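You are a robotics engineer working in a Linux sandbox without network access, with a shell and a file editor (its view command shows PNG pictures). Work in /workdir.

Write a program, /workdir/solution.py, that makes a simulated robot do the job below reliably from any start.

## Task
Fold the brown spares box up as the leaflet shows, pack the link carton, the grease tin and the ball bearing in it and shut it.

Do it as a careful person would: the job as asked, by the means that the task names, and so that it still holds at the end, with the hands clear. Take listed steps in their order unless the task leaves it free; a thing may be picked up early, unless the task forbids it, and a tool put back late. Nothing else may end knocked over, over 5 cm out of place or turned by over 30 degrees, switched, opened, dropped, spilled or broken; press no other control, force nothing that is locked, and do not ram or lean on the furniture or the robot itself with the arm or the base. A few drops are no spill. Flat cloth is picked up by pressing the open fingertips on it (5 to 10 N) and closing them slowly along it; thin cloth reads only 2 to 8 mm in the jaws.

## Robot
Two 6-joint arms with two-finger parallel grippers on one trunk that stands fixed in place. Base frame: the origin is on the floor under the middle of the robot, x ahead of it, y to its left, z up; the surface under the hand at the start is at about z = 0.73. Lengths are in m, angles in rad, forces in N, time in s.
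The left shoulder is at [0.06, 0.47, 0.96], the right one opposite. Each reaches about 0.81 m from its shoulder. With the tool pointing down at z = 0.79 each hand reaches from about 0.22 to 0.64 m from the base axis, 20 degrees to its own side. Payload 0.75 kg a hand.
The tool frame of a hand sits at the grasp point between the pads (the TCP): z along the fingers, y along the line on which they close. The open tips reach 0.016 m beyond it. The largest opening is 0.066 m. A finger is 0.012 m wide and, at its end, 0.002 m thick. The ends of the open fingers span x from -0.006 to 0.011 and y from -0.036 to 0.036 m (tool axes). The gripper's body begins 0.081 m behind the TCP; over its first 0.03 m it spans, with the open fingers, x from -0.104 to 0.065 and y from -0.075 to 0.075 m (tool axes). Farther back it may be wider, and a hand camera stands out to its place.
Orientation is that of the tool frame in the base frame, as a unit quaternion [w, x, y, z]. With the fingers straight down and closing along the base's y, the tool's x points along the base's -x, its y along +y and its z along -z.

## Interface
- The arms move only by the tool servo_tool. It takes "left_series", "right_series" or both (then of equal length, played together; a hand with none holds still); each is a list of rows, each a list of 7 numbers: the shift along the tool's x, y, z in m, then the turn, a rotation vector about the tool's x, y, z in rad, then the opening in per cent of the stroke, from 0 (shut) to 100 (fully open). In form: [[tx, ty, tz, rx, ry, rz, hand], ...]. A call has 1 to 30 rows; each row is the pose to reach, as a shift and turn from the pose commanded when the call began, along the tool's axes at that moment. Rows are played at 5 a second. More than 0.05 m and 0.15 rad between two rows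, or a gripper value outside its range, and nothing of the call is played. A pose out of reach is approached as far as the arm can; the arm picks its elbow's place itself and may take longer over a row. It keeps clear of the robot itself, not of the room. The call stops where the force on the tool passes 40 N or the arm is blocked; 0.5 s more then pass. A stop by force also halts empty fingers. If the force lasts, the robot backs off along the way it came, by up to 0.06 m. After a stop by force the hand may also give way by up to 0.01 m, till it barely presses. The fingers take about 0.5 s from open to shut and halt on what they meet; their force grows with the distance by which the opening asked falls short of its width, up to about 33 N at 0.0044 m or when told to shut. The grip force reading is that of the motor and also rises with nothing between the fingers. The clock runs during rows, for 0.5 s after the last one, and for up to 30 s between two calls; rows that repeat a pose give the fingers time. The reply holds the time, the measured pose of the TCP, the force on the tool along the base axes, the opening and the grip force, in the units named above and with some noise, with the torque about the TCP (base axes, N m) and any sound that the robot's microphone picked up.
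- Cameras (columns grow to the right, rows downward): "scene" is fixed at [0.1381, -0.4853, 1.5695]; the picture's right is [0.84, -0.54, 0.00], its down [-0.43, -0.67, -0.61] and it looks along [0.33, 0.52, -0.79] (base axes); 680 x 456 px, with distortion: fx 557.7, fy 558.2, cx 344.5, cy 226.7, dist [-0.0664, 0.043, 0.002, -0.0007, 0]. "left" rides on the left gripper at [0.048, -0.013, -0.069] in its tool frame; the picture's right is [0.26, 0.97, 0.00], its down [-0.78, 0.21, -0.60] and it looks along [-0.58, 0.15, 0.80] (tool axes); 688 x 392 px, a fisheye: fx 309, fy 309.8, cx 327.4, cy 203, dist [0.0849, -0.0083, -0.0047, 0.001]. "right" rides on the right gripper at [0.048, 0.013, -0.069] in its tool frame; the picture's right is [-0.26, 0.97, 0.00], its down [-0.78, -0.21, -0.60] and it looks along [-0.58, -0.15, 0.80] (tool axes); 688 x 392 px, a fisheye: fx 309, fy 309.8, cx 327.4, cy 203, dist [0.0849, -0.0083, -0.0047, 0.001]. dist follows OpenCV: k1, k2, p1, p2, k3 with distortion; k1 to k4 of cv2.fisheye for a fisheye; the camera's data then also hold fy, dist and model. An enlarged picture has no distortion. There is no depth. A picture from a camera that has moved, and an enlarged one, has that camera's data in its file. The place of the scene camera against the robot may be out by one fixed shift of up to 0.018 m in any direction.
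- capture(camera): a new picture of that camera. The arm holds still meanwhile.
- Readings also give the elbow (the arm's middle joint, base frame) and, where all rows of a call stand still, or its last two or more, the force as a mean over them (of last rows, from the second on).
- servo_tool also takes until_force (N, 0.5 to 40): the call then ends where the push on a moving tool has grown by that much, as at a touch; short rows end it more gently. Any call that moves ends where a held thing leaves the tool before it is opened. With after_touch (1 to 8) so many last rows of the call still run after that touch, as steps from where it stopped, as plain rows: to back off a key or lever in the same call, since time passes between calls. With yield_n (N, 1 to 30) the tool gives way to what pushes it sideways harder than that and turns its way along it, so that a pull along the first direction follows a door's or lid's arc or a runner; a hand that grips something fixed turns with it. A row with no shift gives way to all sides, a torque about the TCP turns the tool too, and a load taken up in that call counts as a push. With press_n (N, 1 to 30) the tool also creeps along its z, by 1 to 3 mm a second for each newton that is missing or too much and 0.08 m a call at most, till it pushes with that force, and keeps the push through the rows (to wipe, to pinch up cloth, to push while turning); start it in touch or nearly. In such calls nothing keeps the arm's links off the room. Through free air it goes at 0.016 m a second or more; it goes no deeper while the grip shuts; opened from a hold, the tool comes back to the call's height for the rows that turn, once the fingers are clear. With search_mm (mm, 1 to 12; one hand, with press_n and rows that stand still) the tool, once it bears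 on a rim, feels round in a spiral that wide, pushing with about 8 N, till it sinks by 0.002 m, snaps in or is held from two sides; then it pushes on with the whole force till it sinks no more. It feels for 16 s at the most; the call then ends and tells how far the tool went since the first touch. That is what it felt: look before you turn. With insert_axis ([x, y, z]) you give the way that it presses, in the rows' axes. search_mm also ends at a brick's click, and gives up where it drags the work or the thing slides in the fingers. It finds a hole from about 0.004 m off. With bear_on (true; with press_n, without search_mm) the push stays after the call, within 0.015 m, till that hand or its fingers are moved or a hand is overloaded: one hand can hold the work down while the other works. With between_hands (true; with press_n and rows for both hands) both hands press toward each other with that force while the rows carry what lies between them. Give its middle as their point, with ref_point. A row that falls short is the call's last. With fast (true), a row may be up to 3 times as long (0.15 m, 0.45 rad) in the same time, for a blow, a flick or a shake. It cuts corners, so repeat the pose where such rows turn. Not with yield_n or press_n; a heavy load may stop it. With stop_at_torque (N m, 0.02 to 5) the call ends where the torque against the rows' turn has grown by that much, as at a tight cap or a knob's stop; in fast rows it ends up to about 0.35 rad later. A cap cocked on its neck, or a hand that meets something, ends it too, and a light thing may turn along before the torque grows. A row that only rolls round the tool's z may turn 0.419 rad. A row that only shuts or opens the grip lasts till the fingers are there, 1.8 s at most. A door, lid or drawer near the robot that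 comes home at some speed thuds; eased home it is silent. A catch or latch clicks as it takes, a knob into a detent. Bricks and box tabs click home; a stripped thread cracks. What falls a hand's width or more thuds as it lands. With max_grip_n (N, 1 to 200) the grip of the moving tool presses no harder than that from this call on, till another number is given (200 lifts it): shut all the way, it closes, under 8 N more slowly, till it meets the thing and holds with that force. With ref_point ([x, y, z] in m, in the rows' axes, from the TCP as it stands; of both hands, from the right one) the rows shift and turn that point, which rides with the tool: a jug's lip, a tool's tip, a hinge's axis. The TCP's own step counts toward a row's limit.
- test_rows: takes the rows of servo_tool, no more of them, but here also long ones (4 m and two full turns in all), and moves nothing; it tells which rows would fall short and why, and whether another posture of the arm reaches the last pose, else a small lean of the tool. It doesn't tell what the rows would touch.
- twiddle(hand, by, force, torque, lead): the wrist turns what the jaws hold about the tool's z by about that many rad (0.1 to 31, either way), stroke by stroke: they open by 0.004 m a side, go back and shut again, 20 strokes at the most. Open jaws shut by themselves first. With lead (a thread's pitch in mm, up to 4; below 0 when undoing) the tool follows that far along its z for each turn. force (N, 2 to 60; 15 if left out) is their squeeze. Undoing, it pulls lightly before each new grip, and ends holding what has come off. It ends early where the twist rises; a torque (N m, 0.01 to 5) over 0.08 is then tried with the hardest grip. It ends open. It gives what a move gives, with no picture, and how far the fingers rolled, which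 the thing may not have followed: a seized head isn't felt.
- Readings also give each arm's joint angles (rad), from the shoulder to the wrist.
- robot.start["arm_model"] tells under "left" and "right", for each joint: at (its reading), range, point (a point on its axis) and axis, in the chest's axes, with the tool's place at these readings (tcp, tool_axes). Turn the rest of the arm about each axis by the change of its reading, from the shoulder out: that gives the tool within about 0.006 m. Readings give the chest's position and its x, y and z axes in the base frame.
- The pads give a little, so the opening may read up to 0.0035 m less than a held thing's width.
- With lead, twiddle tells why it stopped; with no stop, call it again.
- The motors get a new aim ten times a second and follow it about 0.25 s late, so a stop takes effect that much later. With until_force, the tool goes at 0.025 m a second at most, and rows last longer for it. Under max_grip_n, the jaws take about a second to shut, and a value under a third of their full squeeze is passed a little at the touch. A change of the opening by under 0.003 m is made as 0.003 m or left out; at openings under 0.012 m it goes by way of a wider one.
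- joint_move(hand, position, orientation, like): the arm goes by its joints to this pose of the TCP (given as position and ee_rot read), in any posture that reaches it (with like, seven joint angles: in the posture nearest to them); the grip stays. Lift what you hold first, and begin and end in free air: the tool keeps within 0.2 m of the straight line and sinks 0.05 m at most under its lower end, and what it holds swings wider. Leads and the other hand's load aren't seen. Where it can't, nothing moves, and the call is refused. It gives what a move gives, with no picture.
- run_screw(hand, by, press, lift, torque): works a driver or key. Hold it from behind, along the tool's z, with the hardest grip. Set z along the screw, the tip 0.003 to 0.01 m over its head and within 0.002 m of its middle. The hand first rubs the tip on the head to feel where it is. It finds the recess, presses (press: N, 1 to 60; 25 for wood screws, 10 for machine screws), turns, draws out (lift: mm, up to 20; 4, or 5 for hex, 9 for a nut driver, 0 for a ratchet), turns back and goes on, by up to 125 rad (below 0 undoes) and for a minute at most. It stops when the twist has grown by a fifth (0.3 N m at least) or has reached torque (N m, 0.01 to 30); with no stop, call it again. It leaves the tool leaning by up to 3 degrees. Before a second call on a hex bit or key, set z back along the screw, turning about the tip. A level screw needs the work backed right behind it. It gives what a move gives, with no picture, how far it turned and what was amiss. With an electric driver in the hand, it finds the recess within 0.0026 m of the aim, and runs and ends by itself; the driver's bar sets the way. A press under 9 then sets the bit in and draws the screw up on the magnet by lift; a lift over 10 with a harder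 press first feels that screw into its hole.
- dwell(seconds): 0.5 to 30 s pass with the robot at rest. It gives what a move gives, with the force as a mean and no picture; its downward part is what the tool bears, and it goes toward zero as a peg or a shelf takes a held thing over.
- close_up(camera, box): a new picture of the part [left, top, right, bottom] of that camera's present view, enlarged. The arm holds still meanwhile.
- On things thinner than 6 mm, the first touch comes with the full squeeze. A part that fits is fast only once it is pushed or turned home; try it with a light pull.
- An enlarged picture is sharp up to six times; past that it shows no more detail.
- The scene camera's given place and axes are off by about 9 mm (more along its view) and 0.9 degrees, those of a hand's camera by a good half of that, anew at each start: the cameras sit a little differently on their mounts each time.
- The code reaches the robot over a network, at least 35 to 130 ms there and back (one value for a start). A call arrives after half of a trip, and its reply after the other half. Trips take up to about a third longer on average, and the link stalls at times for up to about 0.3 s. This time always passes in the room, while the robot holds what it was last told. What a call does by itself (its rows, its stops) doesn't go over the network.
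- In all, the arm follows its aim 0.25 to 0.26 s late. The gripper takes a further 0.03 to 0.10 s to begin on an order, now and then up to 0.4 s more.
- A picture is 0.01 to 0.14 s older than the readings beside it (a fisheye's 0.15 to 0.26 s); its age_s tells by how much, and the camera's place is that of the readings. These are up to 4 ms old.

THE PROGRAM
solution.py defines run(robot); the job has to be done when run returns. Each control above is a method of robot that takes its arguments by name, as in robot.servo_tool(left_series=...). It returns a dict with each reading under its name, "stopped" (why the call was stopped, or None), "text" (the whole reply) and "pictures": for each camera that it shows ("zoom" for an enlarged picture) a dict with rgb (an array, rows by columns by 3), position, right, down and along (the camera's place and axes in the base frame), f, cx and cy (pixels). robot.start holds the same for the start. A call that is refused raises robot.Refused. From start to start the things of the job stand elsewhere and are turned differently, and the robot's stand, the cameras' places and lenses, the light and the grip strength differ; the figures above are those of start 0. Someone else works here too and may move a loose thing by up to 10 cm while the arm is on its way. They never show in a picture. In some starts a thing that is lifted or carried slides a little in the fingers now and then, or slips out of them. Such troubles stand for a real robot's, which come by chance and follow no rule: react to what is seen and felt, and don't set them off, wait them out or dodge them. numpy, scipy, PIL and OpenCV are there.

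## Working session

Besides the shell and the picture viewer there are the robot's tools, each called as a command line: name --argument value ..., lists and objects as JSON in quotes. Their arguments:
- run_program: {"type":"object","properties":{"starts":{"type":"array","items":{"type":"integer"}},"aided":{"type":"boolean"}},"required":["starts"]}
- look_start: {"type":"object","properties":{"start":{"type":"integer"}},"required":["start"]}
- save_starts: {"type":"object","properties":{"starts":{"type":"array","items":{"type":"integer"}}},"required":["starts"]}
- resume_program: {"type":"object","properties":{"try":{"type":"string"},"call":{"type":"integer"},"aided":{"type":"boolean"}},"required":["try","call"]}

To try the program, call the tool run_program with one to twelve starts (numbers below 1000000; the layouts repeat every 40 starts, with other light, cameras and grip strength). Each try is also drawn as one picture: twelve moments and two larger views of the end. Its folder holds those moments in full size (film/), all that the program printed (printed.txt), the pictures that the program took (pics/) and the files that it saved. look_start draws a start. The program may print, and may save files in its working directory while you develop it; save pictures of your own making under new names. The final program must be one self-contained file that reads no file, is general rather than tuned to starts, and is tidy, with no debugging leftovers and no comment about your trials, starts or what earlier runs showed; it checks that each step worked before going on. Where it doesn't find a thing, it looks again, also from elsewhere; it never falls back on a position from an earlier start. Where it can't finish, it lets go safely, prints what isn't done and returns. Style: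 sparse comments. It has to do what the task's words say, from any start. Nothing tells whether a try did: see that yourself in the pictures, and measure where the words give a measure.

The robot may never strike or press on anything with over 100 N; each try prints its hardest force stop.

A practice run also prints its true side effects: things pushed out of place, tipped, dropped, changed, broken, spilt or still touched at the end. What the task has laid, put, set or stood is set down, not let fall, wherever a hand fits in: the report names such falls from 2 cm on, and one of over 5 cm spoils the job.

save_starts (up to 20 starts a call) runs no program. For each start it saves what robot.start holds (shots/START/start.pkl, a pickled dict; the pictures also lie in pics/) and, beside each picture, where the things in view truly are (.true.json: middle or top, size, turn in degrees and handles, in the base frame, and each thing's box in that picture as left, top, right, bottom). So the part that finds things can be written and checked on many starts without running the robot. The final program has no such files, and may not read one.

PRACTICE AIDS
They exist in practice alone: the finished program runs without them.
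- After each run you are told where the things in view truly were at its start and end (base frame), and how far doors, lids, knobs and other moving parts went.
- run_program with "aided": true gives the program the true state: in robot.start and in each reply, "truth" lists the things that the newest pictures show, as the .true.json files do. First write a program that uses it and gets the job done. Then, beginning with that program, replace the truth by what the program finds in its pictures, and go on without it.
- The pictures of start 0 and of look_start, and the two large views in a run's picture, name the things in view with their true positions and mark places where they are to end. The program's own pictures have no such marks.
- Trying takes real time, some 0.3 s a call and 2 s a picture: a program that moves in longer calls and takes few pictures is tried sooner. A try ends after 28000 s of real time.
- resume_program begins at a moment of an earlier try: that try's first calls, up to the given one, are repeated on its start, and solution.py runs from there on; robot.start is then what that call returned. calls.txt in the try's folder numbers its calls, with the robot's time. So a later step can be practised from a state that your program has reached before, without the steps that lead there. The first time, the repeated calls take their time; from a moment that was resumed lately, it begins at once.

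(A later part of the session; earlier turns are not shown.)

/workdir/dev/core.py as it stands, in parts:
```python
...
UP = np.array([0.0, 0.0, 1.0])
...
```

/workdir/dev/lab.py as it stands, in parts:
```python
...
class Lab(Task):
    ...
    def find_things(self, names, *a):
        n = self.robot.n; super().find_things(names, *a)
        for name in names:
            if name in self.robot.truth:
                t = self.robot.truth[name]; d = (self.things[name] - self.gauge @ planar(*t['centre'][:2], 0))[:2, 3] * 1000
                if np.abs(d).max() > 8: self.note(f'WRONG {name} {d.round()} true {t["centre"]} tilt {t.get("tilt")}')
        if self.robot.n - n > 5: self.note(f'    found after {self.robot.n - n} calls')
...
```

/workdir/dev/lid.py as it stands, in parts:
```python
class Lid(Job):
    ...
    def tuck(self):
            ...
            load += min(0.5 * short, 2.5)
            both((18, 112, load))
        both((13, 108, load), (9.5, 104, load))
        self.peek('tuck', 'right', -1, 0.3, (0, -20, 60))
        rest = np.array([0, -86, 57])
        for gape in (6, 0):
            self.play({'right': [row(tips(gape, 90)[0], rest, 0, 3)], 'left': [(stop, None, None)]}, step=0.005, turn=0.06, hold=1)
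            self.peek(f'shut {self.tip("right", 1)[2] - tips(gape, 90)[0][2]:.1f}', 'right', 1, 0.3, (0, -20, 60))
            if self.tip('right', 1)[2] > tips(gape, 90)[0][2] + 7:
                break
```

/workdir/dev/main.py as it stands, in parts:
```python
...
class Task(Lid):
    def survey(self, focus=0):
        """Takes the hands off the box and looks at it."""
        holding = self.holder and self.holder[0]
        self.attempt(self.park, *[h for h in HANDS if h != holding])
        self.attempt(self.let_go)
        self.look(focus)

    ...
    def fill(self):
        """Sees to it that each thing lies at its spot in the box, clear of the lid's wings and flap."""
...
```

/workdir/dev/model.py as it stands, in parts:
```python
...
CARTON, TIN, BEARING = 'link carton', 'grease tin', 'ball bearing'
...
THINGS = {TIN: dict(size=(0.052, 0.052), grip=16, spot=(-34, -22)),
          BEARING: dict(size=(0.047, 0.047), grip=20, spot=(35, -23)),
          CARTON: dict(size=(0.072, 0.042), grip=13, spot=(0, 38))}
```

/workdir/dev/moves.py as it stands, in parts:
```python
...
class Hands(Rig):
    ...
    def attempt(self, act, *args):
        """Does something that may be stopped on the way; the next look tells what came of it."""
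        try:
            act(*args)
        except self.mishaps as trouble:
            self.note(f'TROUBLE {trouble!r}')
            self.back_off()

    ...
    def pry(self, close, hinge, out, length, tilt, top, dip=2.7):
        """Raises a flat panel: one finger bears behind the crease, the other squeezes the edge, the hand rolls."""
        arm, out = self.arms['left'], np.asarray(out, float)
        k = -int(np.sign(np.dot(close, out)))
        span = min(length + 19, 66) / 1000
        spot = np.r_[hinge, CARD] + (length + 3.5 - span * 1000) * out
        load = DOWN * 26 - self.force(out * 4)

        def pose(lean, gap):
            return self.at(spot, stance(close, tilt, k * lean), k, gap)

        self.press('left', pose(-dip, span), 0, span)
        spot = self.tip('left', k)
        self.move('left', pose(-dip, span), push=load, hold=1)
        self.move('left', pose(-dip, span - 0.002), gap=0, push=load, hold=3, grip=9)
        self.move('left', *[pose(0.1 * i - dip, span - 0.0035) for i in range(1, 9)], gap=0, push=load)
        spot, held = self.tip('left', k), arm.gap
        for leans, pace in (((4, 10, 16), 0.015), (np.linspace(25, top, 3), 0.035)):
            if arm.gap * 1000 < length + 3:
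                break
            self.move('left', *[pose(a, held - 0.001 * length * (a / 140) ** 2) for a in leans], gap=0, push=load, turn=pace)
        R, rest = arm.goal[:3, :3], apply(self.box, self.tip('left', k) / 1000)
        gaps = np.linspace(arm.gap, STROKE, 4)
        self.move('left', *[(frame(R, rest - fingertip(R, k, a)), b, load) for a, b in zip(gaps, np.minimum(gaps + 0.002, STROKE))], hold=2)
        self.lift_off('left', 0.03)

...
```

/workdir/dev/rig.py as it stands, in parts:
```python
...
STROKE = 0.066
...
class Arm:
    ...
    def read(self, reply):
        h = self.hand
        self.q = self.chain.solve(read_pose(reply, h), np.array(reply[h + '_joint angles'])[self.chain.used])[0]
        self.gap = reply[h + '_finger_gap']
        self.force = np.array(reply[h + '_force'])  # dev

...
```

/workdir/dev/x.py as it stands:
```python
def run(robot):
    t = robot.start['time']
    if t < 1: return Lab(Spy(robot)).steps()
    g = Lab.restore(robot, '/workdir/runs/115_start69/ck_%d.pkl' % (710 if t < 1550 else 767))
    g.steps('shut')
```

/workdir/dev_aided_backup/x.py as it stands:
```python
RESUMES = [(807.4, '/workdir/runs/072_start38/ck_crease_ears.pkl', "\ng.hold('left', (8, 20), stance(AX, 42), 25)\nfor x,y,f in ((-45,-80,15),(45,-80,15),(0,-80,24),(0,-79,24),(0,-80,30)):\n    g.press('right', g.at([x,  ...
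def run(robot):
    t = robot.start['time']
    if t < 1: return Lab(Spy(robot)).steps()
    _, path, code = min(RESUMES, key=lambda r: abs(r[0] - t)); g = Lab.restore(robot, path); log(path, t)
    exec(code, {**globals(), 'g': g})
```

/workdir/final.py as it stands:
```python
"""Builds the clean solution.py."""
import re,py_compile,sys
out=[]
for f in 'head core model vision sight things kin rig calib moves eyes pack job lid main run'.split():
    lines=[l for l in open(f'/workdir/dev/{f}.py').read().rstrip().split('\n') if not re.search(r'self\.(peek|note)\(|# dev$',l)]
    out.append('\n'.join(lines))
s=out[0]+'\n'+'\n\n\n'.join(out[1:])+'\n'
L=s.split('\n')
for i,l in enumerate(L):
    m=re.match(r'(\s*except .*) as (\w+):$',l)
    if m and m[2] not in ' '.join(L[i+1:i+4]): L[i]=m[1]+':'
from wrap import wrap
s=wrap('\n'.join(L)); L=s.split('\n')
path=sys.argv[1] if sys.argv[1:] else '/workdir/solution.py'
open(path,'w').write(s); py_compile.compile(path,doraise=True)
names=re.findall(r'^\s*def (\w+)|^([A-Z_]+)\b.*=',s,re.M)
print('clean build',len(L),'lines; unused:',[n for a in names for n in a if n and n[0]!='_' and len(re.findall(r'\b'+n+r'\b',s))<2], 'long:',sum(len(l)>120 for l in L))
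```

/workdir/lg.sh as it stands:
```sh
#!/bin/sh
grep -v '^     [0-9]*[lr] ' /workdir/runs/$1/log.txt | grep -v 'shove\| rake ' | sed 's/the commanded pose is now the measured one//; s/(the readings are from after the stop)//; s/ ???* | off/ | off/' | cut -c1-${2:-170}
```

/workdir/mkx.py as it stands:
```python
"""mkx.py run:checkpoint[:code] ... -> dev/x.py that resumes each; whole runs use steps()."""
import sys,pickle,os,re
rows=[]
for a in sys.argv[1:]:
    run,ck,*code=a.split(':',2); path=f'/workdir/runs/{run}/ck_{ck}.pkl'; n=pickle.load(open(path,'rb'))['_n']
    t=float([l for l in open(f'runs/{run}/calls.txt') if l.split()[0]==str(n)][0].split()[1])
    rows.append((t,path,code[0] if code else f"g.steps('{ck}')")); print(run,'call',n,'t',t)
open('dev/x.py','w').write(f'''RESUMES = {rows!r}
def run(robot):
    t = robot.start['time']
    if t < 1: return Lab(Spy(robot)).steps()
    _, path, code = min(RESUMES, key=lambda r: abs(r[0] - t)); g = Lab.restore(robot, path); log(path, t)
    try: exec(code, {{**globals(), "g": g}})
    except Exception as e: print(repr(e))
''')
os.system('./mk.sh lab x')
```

```bash
cd /workdir; sed -i 's/tips(gape, 90)\[0\]\[2\] + 7:/tips(gape, 90)[0][2] + 4:/' dev/lid.py; grep -n -A26 'prise up the wing- #0' runs/106_start73/log.txt | cut -c1-330 | head -40; grep -h "STOP\|stopped in row.*force" runs/09[1-9]*/log.txt runs/1*/log.txt | grep TEXT | cut -c1-140
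```

```text
137:[538 1078s] prise up the wing- #0
138-     539l -125.1,235.5,25.3 / -62.2,235.3,28.4 g63.0/0 F-0,1,0 d-2,0,0 r-0.2,0.3,0.2
139-     540l -122.4,234.9,8.5 / -59.4,235.2,11.5 g63.0/0 F-2,1,2 d1,0,1 r-0.0,-0.0,-0.3
140-     541l -121.2,234.4,7.4 / -58.3,234.5,10.8 g63.0/0 F-1,1,1 d2,-1,1 r-0.3,-0.2,-0.0
141-     542l -125.3,236.3,5.2 / -62.3,236.0,8.0 g63.0/0 F-1,1,1 d-2,1,-2 r0.2,0.2,0.3
142-     543l -121.6,233.8,-0.7 / -61.7,233.8,2.3 g60.0/0 F-3,4,8 d-0,-1,1 r-0.2,-0.1,-0.0
143-     544l -121.0,234.3,-0.5 / -61.4,234.1,2.5 g59.7/0 F-2,-4,28 d1,0,0 r-0.2,-0.1,0.2
144-     545l -120.1,234.0,-0.2 / -61.2,233.8,2.8 g59.0/8 F-3,-1,27 d0,0,0 r-0.2,-0.2,0.1
145-     546l -118.5,234.2,0.6 / -61.5,233.9,2.6 g57.0/9 F-6,1,29 d0,0,0 r-0.1,-0.1,0.3
146-     547l -90.1,235.8,9.1 / -66.8,235.9,3.0 g24.0/0 F4,-3,16 d10,2,-4 r-1.2,-0.5,-0.2
147-  TEXT 548 stopped in row 3 (left hand): the force on the tool passed its limit at 50 N (the readings are from after the stop); the commanded pose is now the measured one
148-  STOP left before [0.3386, 0.1567, 0.7541] [4.2, -3.3, 15.7] after [0.3275, 0.1567, 0.7601] [-2.6, 2.3, 0.4] [0.77, 0.716, 0.0, 1.585, 0.216, 1.138, -0.997] [[0.003, 0.011, 0.001, -0.002, 0.003, 0.002, 39.394], [0.001, -0.0, 0.001, -0.002, 0.002, -0.002, 60.606], [0.0, -0.007, 0.001, -0.003, 0.002, -0.002, 81.818]]
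149-  STOP right before [0.2768, -0.5197, 1.0016] [-1.1, 0.2, 0.7] after [0.2768, -0.5197, 1.0016] [0.3, -0.5, -0.7] [-0.211, -0.45, 0.0, 2.204, -0.017, 1.365, -0.157] [[0]]
150-     548l -116.1,235.8,19.7 / -64.4,235.7,4.0 g54.0/0 F-3,2,0 d0,0,0 r0.0,0.0,0.0
151-[548 1099s] TROUBLE Trouble('stopped in row 3 (left hand): the force on the tool passed its limit at 50 N (the readings are from after the stop); the commanded pose is now the measured one')
152-[561 1118s]     fit 0.99
153-[561 1118s]   look (0.421 -0.087 1) |  | off 14 4 3.7
154-[561 1118s] prise up the wing- #1
155-[561 1118s] slide the box to its place #0
156-[566 1129s]     shove miss [4. 1.] F [ 7.1  3.8 16.8]
157-[574 1144s]     fit 0.99
158-[574 1144s]   look (0.412 -0.097 3) |  | off 8 0 1.7
159-     575l -124.0,235.7,26.0 / -61.1,235.6,29.2 g63.0/0 F1,-0,1 d-1,1,1 r0.2,0.1,0.1
160-     576l -123.1,234.3,7.7 / -60.2,234.3,11.2 g63.0/0 F0,-0,1 d0,-1,1 r-0.1,-0.1,0.0
161-     577l -123.5,235.0,-0.6 / -63.5,234.9,2.6 g60.0/0 F-2,3,6 d-2,-0,2 r0.0,0.1,0.2
162-     578l -123.0,235.1,-0.4 / -62.9,235.6,2.6 g60.2/1 F-2,-3,30 d1,1,0 r0.2,-0.0,-0.5
163-     579l -123.0,235.0,-0.5 / -64.0,235.6,2.6 g59.0/6 F-6,-3,31 d-1,0,0 r0.1,-0.1,-0.6
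  TEXT 144 stopped in row 3 (left hand): the force on the tool passed its limit at 44 N (the readings are from after the stop); the commande
  TEXT 366 stopped in row 4 (right hand): the force on the tool passed its limit at 40 N (the readings are from after the stop); the command
  TEXT 548 stopped in row 3 (left hand): the force on the tool passed its limit at 50 N (the readings are from after the stop); the commande
```

```bash
cd /workdir; python3 - <<'E'
s=open('dev/moves.py').read()
old="""        gaps = np.linspace(arm.gap, STROKE, 4)
"""
new="""        if arm.gap * 1000 < length:
            rest, load = rest + UP * 0.004, None
        gaps = np.linspace(arm.gap, STROKE, 4)
"""
assert old in s
open('dev/moves.py','w').write(s.replace(old,new))
E
grep -h "packing: astray \[\] outside \[\]" runs/09[19]*/log.txt runs/10[036]*/log.txt | sed 's/.*outside \[\]//' | tr '\n' ';'; echo
cat > /tmp/e1.py <<'E'
g.packed = list(THINGS); g.find_things(THINGS, True)
for name, spot in ((TIN, (-52, -48)), (CARTON, (38, 48)), (BEARING, (52, -50))):
    keep = THINGS[name]['spot']; THINGS[name]['spot'] = spot
    g.attempt(g.shift, name); THINGS[name]['spot'] = keep
g.survey(60); g.fill(); print('filled', g.robot.n)
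E
python3 mkx.py "106_start73:raise_lid_panels:$(cat /tmp/e1.py)"
```

```text
 2 2 3; 3 2 2; 2 2 4; 2 2 4; 4 1 1; 1 2 2; 1 4 4; 1 3 2; 4 2 6; 1 1 2; 2 5 4; 2 3 4; 3 1 1; 1 1 2; 1 2 3; 5 1 1; 1 1 2; 3 2 2;
built
106_start73 call 524 t 1048.0
```

```bash
cd /workdir/dev; cat x.py; wc -l *.py
```

```text
RESUMES = [(1048.0, '/workdir/runs/106_start73/ck_raise_lid_panels.pkl', "g.packed = list(THINGS); g.find_things(THINGS, True)\nfor name, spot in ((TIN, (-52, -48)), (CARTON, (38, 48)), (BEARING, (52, -50))):\n    keep = THINGS[name]['spot']; THINGS[name]['spot'] = spot\n    g.attempt(g.shift, name); THINGS[name]['spot'] = keep\ng.survey(60); g.fill(); print('filled', g.robot.n)")]
def run(robot):
    t = robot.start['time']
    if t < 1: return Lab(Spy(robot)).steps()
    _, path, code = min(RESUMES, key=lambda r: abs(r[0] - t)); g = Lab.restore(robot, path); log(path, t)
    try: exec(code, {**globals(), "g": g})
    except Exception as e: print(repr(e))
   142 calib.py
   103 core.py
    54 eyes.py
     5 head.py
   157 job.py
    48 kin.py
   151 lab.py
    96 lid.py
   224 main.py
    74 model.py
   229 moves.py
   155 pack.py
   156 rig.py
    19 run.py
   210 sight.py
    77 things.py
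   196 vision.py
     7 x.py
  2103 total
```

resume_program --try "106_start73" --call 524 --aided true

```text
start 73: the program ran to its end; ended at 1166 s after 85 calls; force stops 0; side effects: none; picture: runs/117_start73/film.png
truly, at the start (base frame, m): brown spares box middle [0.409, 0.002, 0.731], turned 20.0 degrees; link carton middle [0.621, -0.299, 0.739], turned -25.0 degrees; brown spares box inside top [0.409, 0.004, 0.733], turned 20.0 degrees; grease tin middle [0.455, -0.3, 0.739], turned 28.0 degrees; ball bearing middle [0.293, -0.247, 0.739], turned -70.0 degrees; brown spares box left side middle [0.309, -0.034, 0.731], turned to 0.0 degrees (shut 90.0, open 0.0); brown spares box left back ear middle [0.271, 0.07, 0.731], turned to 0.0 degrees (shut 90.0, open 0.0); brown spares box back wall middle [0.371, 0.107, 0.731], turned to -0.0 degrees (shut 90.0, open 0.0); wheel fork middle [0.404, -0.539, 0.751], turned -88.0 degrees; brown spares box left front ear middle [0.348, -0.14, 0.731], turned to -0.0 degrees (shut 90.0, open 0.0); brown spares box front wall middle [0.448, -0.103, 0.731], turned to -0.0 degrees (shut 90.0, open 0.0); brown spares box right side middle [0.51, 0.039, 0.731], turned to -0.0 degrees (shut 90.0, open 0.0); brown spares box wall top middle [0.458, -0.129, 0.731], turned to -0.0 degrees (shut 90.0, open 0.0); brown spares box right back ear middle [0.471, 0.144, 0.731], turned to 0.0 degrees (shut 90.0, open 0.0); wheel fork middle [0.274, -0.537, 0.751], turned -92.0 degrees; brown spares box inner wall middle [0.467, -0.155, 0.731], turned to -0.0 degrees (shut 90.0, open 0.0)
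truly, at the end (base frame, m): brown spares box middle [0.434, -0.02, 0.731], turned -1.0 degrees; link carton middle [0.438, 0.017, 0.742], turned -1.0 degrees; brown spares box inside top [0.434, -0.019, 0.733], turned -1.0 degrees; grease tin middle [0.401, -0.044, 0.742], turned 26.0 degrees; ball bearing middle [0.468, -0.046, 0.742], turned -49.0 degrees; brown spares box wall top middle [0.433, -0.104, 0.782], turned to 90.0 degrees (shut 90.0, open 0.0); brown spares box inner wall middle [0.433, -0.1, 0.757], turned to 89.2 degrees (shut 90.0, open 0.0); brown spares box front wall middle [0.432, -0.107, 0.757], turned to 89.4 degrees (shut 90.0, open 0.0); brown spares box left front ear middle [0.38, -0.103, 0.756], turned to 89.6 degrees (shut 90.0, open 0.0); brown spares box left side middle [0.353, -0.019, 0.757], turned to 90.1 degrees (shut 90.0, open 0.0); brown spares box right side middle [0.516, -0.022, 0.757], turned to 89.7 degrees (shut 90.0, open 0.0); brown spares box left back ear middle [0.383, 0.064, 0.756], turned to 90.7 degrees (shut 90.0, open 0.0); brown spares box right back ear middle [0.49, 0.061, 0.757], turned to 91.5 degrees (shut 90.0, open 0.0); brown spares box back wall middle [0.437, 0.091, 0.731], turned to 0.0 degrees (shut 90.0, open 0.0); polish bottle middle [0.4, 0.568, 0.77], turned -90.0 degrees; felt wheel middle [0.322, 0.604, 0.739], turned 90.0 degrees
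truly, parts that move: brown spares box left side turns from 90 (shut) to 0 (open) degrees: 0 at the start, 0 to 157.2 on the way, 90.1 at the end; brown spares box left back ear turns from 90 (shut) to 0 (open) degrees: 0 at the start, -66.5 to 172 on the way, 90.7 at the end; brown spares box back wall turns from 90 (shut) to 0 (open) degrees: -0 at the start, -0.6 to -0 on the way, 0 at the end; brown spares box left front ear turns from 90 (shut) to 0 (open) degrees: -0 at the start, -66.6 to 137 on the way, 89.6 at the end; brown spares box front wall turns from 90 (shut) to 0 (open) degrees: -0 at the start, -0.1 to 92.2 on the way, 89.4 at the end; brown spares box right side turns from 90 (shut) to 0 (open) degrees: -0 at the start, -0 to 158.5 on the way, 89.7 at the end; brown spares box wall top turns from 90 (shut) to 0 (open) degrees: -0 at the start, -0 to 106.4 on the way, 90 at the end; brown spares box right back ear turns from 90 (shut) to 0 (open) degrees: 0 at the start, -70.6 to 172 on the way, 91.5 at the end
filled 609
```

```bash
cd /workdir/dev; ./lg.sh 117_start73 160 | tail -50
```

```text
bash: ./lg.sh: No such file or directory
```

```bash
cd /workdir; ls; ls dev; cat lg.sh; ./lg.sh 117_start73 160 | tail -50
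```

```text
__pycache__
an.py
bb.py
clean_v1.py
clean_v2.py
clean_v3.py
cm.py
cr.py
cr2.py
dev
dev_aided_backup
fin.py
final.py
fit_finger.py
fit_outline.py
kt.py
lg.sh
mk.sh
mkx.py
mont.py
ov.py
pics
pt.py
runs
rv.py
shots
sm.sh
solution.py
start0
t1.py
t10.py
t11.py
t2.py
t3.py
t4.py
t5.py
t6.py
t7.py
t8.py
t9.py
tt.py
vb.py
vd.py
vs.py
vt.py
wrap.py
calib.py
core.py
eyes.py
head.py
job.py
kin.py
lab.py
lid.py
main.py
model.py
moves.py
old
pack.py
rig.py
run.py
sight.py
things.py
vision.py
x.py
#!/bin/sh
grep -v '^     [0-9]*[lr] ' /workdir/runs/$1/log.txt | grep -v 'shove\| rake ' | sed 's/the commanded pose is now the measured one//; s/(the readings are from after the stop)//; s/ ???* | off/ | off/' | cut -c1-${2:-170}
/workdir/runs/106_start73/ck_raise_lid_panels.pkl 1048.0
[529 1053s]   peek over tip [-33.6 -21.5  46. ] F [-2.7 -4.   1. ] gap 26 |  | off -0 -0 0.4
[535 1059s]   peek slid tip [-52.1 -46.2  20.9] F [1.7 3.9 2.9] gap 26 |  | off -0 -0 0.4
[540 1065s]   peek over tip [ 1.3 38.9 46.4] F [-3.6 -3.5  1.5] gap 26 |  | off -0 -0 0.4
[546 1070s]   peek slid tip [35.1 50.2 21.2] F [-6.3 -3.9  6.5] gap 26 |  | off 32 10 -0.4
[551 1077s]   peek over tip [ 34.8 -22.2  46.1] F [-3.3 -3.2  0.7] gap 26 |  | off 32 10 -0.5
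[558 1083s]   peek slid tip [ 53.5 -51.3  20.7] F [3.8 6.  2.1] gap 26 |  | off 32 10 -0.5
[566 1098s]     fit 0.99
[566 1098s]   look (0.440 -0.028 -2) |  | off 32 10 -0.5
[568 1103s] packing: astray ['grease tin', 'ball bearing'] outside [] [-17. -23.] [  9. -18.] [2. 2.]
[571 1107s]   peek over tip [-49.7 -44.   46.2] F [-0.2  0.4  0.4] gap 26 |  | off -0 0 0.3
[578 1114s]   peek slid tip [-30.6 -22.   21. ] F [-3.3 -5.2  5.4] gap 26 |  | off -0 0 0.3
[586 1128s]     fit 0.99
[586 1128s]   look (0.439 -0.027 -2) |  | off -0 -0 0.2
[588 1134s] packing: astray ['ball bearing'] outside [] [-1. -1.] [  9. -18.] [2. 1.]
[591 1137s]   peek over tip [ 42.5 -42.8  45. ] F [-3.3 -3.5  1.2] gap 26 |  | off -0 -0 0.3
[599 1144s]   peek slid tip [ 33.7 -22.6  21. ] F [-3.4 -5.   6.6] gap 26 |  | off -0 -0 0.3
[607 1160s]     fit 0.99
[607 1160s]   look (0.439 -0.027 -2) |  | off -0 -0 0.2
[609 1166s] packing: astray [] outside [] [ 1. -2.] [-1. -1.] [3. 1.]
```

```bash
cd /workdir; python3 final.py; cp solution.py clean_v4.py; wc solution.py; python3 -m pyflakes solution.py 2>/dev/null | head; grep -n "peek\|note(\|# dev\|truth\|open(\|pickle" solution.py | head; cat dev/main.py dev/run.py
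```

```text
clean build 1999 lines; unused: ['run'] long: 0
 1998 12144 95743 solution.py
# Where the box stands for each stage so that both arms reach: y, and how y changes with the box's x.
PLACES = dict(prising=(0.16, 0.7), sides=(0.15, -0.3), front=(0.108, -0.75), packing=(-0.035, -0.3), lid=(-0.112, 0.9), wings=(-0.12, -0.3))
SIGNS = {'-': -1, '+': 1}
# To prise a panel up: closing direction, a point of its crease, the way to its edge, its length, the tilt and the roll.
PRISING = {'bend': (AY, (0, -136.6), -AY, 53.4, 12, 36), 'flap': (AY, (0, 300), AY, 40, 0, 42),
           **{'side' + end: (AX, (81.5 * s, 0), s * AX, 50.1, 0, 42) for end, s in SIGNS.items()},
           **{'wing' + end: (AX, (77 * s, 235), s * AX, 41.6, 0, 42) for end, s in SIGNS.items()}}
WALLED = {'side-': 89, 'side+': 89, 'fear-': 90, 'fear+': 90, 'front': 89.5, 'bend': 179}


class Task(Lid):
    def survey(self, focus=0):
        """Takes the hands off the box and looks at it."""
        holding = self.holder and self.holder[0]
        self.attempt(self.park, *[h for h in HANDS if h != holding])
        self.attempt(self.let_go)
        self.look(focus)

    def insist(self, what, done, act, focus=0, tries=3):
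        """Repeats a step till the pictures show that it has worked."""
        for attempt in range(tries):
            if done():
                return
            self.note(f'{what} #{attempt}')
            self.attempt(act, attempt)
            self.survey(focus)
        if not done():
            raise Trouble(f'could not {what}')

    def place(self, stage, within=0.008, turn=3):
        y, slope = PLACES[stage]
        x = max(0.408, self.edges[0] + 0.078)
        goal = planar(x, y + slope * (x - 0.39), 0)

        def there():
            off = inv(goal) @ self.box
            return abs(off[0, 3]) < max(within, 0.01) and abs(off[1, 3]) < within and abs(yaw_of(off)) < turn

        self.insist('slide the box to its place', there, lambda _: self.drag(goal), 140 * (y < 0), 5)

    def prise(self, name):
        on_lid = name[0] in 'wf'

        def act(attempt):
            self.place('lid' if on_lid else 'prising', 0.012, 4)
            self.hoped = {name: 13 if name == 'bend' else 25}
            self.pry(*PRISING[name], (2.7, 3.1, 2.3)[attempt % 3])

        def raised():
            return self.angles['front'] + self.angles[name] > 5 if name == 'bend' else self.angles[name] > 15

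        self.insist(f'prise up the {name}', raised, act, 160 * on_lid, 6)

    def least(self, kind):
        return min(self.angles[kind + end] for end in SIGNS)

    def begin(self):
        self.box = calibrate(self)
        self.angles, self.loose = hinges(dict.fromkeys(RANGES, 0.0)), list(RANGES)
        self.hoped, self.things, self.sought, self.packed = {}, {}, {}, []
        self.edges = table_edges(self.overviews(OVERVIEWS[1::-1]))
        self.stow()
        self.survey()

    def raise_panels(self):
        self.place('prising')
        for name in ('bend', 'side-', 'side+'):
            self.prise(name)

    def fold_sides(self):
        for end, s in SIGNS.items():
            def act(attempt):
                self.prise('side' + end)
                self.place('sides', 0.016)
                self.hold('right', (-22 * s, -50), stance(-AX, 42), gap=STROKE)
                self.hoped = {'side' + end: 92, 'bear' + end: -38, 'fear' + end: -38}
                self.fold_up('side' + end, 20, stance(AX, 22 if s > 0 else 14, 8 * s), STROKE, min(154 + 4 * attempt, 162), 6)

            self.insist('fold a side up', lambda: self.angles['side' + end] > 84, act, tries=4)

    def fold_ears(self):
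        def ears(hand, kind):
            for end in SIGNS:
                if self.angles[kind + end] < 55:
                    self.hoped.update({kind + end: 70, 'side' + end: self.angles['side' + end] - 7})
                    self.fold_ear(hand, kind + end)

        def back(_):
            self.place('sides', 0.016)
            self.hold('right', (0, -56), stance(-AX, 43), 18)
            ears('left', 'bear')

        def front(_):
            self.place('front')
            self.hold('left', (0, 28), stance(AX, 38), 18)
            ears('right', 'fear')

        def upright(_):
            self.place('front', 0.014)
            self.hold('right', (0, -40), stance(-AX, 38), 18)
            for name in ('side-', 'side+'):
                if self.angles[name] < 86:
                    self.hoped[name] = 92
                    self.nudge(name)

        self.insist('fold the back ears in', lambda: self.least('bear') > 55, back, tries=4)
        self.insist('fold the front ears in', lambda: self.least('fear') > 55, front, tries=4)
        self.insist('set the sides upright', lambda: self.least('side') > 85, upright)

    def fold_front(self):
        def crease(attempt):
            if attempt:
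                self.prise('bend')
            self.place('front', 0.014)
            self.hoped = dict(bend=68)
            self.crease_inner()

        def lift(_):
            self.place('front', 0.012, 15)
            self.hold('left', (8, 20), stance(AX, 42), 25)
            self.hoped = {'front': 34, 'bend': 50, 'side-': 80, 'side+': 80}
            self.lift_front()

        def roll(_):
            self.place('front', 0.014, 15)
            self.hold('left', (8, 20), stance(AX, 42), 25)
            self.hoped = WALLED
            self.roll_in() if self.angles['front'] < 75 else self.straddle_wall()
            self.seat_wall()
            self.press_wall()

        self.insist('crease the inner wall', lambda: self.angles['bend'] > 52, crease)
        self.insist('raise the front wall', lambda: self.angles['front'] > 15, lift)
        self.clicks = 0
        self.insist('roll the inner wall in', lambda: self.angles['front'] > 78 and self.clicks >= 2, roll, tries=4)
        self.angles = hinges({**self.angles, **WALLED})
        self.loose = [name for name in self.loose if name not in WALLED]

    def crease_ears(self):
        def pinch(_):
            self.place('front', 0.02, 6)
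            self.grip_front()
            for name in ('bear-', 'bear+'):
                if self.angles[name] < 86:
                    self.hoped[name] = 91
                    self.pinch_ear(name)
            self.park('left')
            self.release_front()

        self.insist('crease the back ears', lambda: self.least('bear') > 86, pinch)

    def pack(self):
        self.stow()
        self.survey()
        self.fill()

    def fill(self):
        """Sees to it that each thing lies at its spot in the box, clear of the lid's wings and flap."""
        for _ in range(10):
            if len(self.packed) < len(THINGS):
                self.place('packing', 0.012)
            self.find_things(THINGS, bool(self.packed))
            self.packed = [name for name in THINGS if np.abs(self.in_box(name)).max() < 75]
            astray = [name for name in self.packed if np.any(np.abs(self.in_box(name) - THINGS[name]['spot']) > (8, 12))]
            outside = [name for name in THINGS if name not in self.packed]
            self.note(f'packing: astray {astray} outside {outside} ' + ' '.join(f'{(self.in_box(n) - THINGS[n]["spot"]).round()}' for n in self.packed))
            if astray:
                self.attempt(self.shift, astray[0])
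            elif outside:
                self.stow(outside)
                self.attempt(self.put_in, outside[0])
            else:
                return
            self.survey(60)
        raise Trouble('could not pack all three things')

    def raise_lid_panels(self):
        self.place('lid')
        for name in ('wing-', 'wing+', 'flap'):
            self.prise(name)

    def fold_lid_panels(self):
        for end, s in (('+', 1), ('-', -1)):
            def act(attempt):
                self.prise('wing' + end)
                self.place('wings', 0.014)
                self.hold('right', (-25 * s, 173), stance(AX, -22), 20, 0.03)
                self.hoped = {'wing' + end: 95}
                self.fold_up('wing' + end, 254, stance(AX, 20 if s > 0 else 10, 7 * s), STROKE, min(166 + 3 * attempt, 172), 0.5 + attempt)

            self.insist('fold a wing up', lambda: self.angles['wing' + end] > 90, act, 160, 4)

        def flap(attempt):
            self.prise('flap')
            self.place('wings', 0.014)
            self.hold('right', (0, 170), stance(AX, -23), 20, 0.045)
            self.hoped = dict(flap=66)
            self.fold_up('flap', 0, stance(AY, 0, 20), 0.04, 120 + 8 * attempt)

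        self.insist('fold the flap up', lambda: self.angles['flap'] > 52, flap, 160)

    def shut(self):
        def act(_):
            self.pressed = False
            if self.rise() > 158:
                self.hoped = dict(back=88, lid=92)
                self.press('right', self.at([0, -55, 53], stance(AY, 25)), 1.5, 0.0)
                self.note(f'    pressed at {self.tip("right").round(1)}')
                self.pressed = self.tip('right')[2] < 58
                return self.lift_off('right')
            self.fill()
            self.place('wings', 0.014, 5)
            self.lean_lid() if self.angles['lid'] > 28 else self.swing_lid()
            self.angles.update(back=90, lid=62)
            self.hoped = dict(lid=50)
            self.look(0, ['right'], ['back', 'lid'])
            self.angles.update(back=53, lid=50)
            self.hoped = dict(back=89, lid=91)
            self.tuck()
            self.lift_off('right')
            self.move('left', frame(p=self.force([0, 0.03, 0])) @ self.arms['left'].goal)

        self.loose, self.pressed = ['back', 'lid', 'flap', 'wing-', 'wing+'], False
        self.insist('shut the lid', lambda: self.pressed and self.rise() > 172 and self.angles['back'] > 76, act, 60, 6)
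STAGES = (('finding the blank', [Task.begin]),
          ('folding the box up', [Task.raise_panels, Task.fold_sides, Task.fold_ears, Task.fold_front, Task.crease_ears]),
          ('packing it', [Task.pack]),
          ('shutting it', [Task.raise_lid_panels, Task.fold_lid_panels, Task.shut]))


def run(robot):
    task = Task(robot)
    for done, (_, steps) in enumerate(STAGES):
        try:
            for step in steps:
                step(task)
        except task.mishaps as trouble:
            print(f'Stopped: {trouble}. Not done: ' + ', '.join(what for what, _ in STAGES[done:]) + '.')
            task.attempt(task.back_off)
            for hand in HANDS:
                task.attempt(task.park, hand)
            return
    print('The box is folded, packed and shut.')
```

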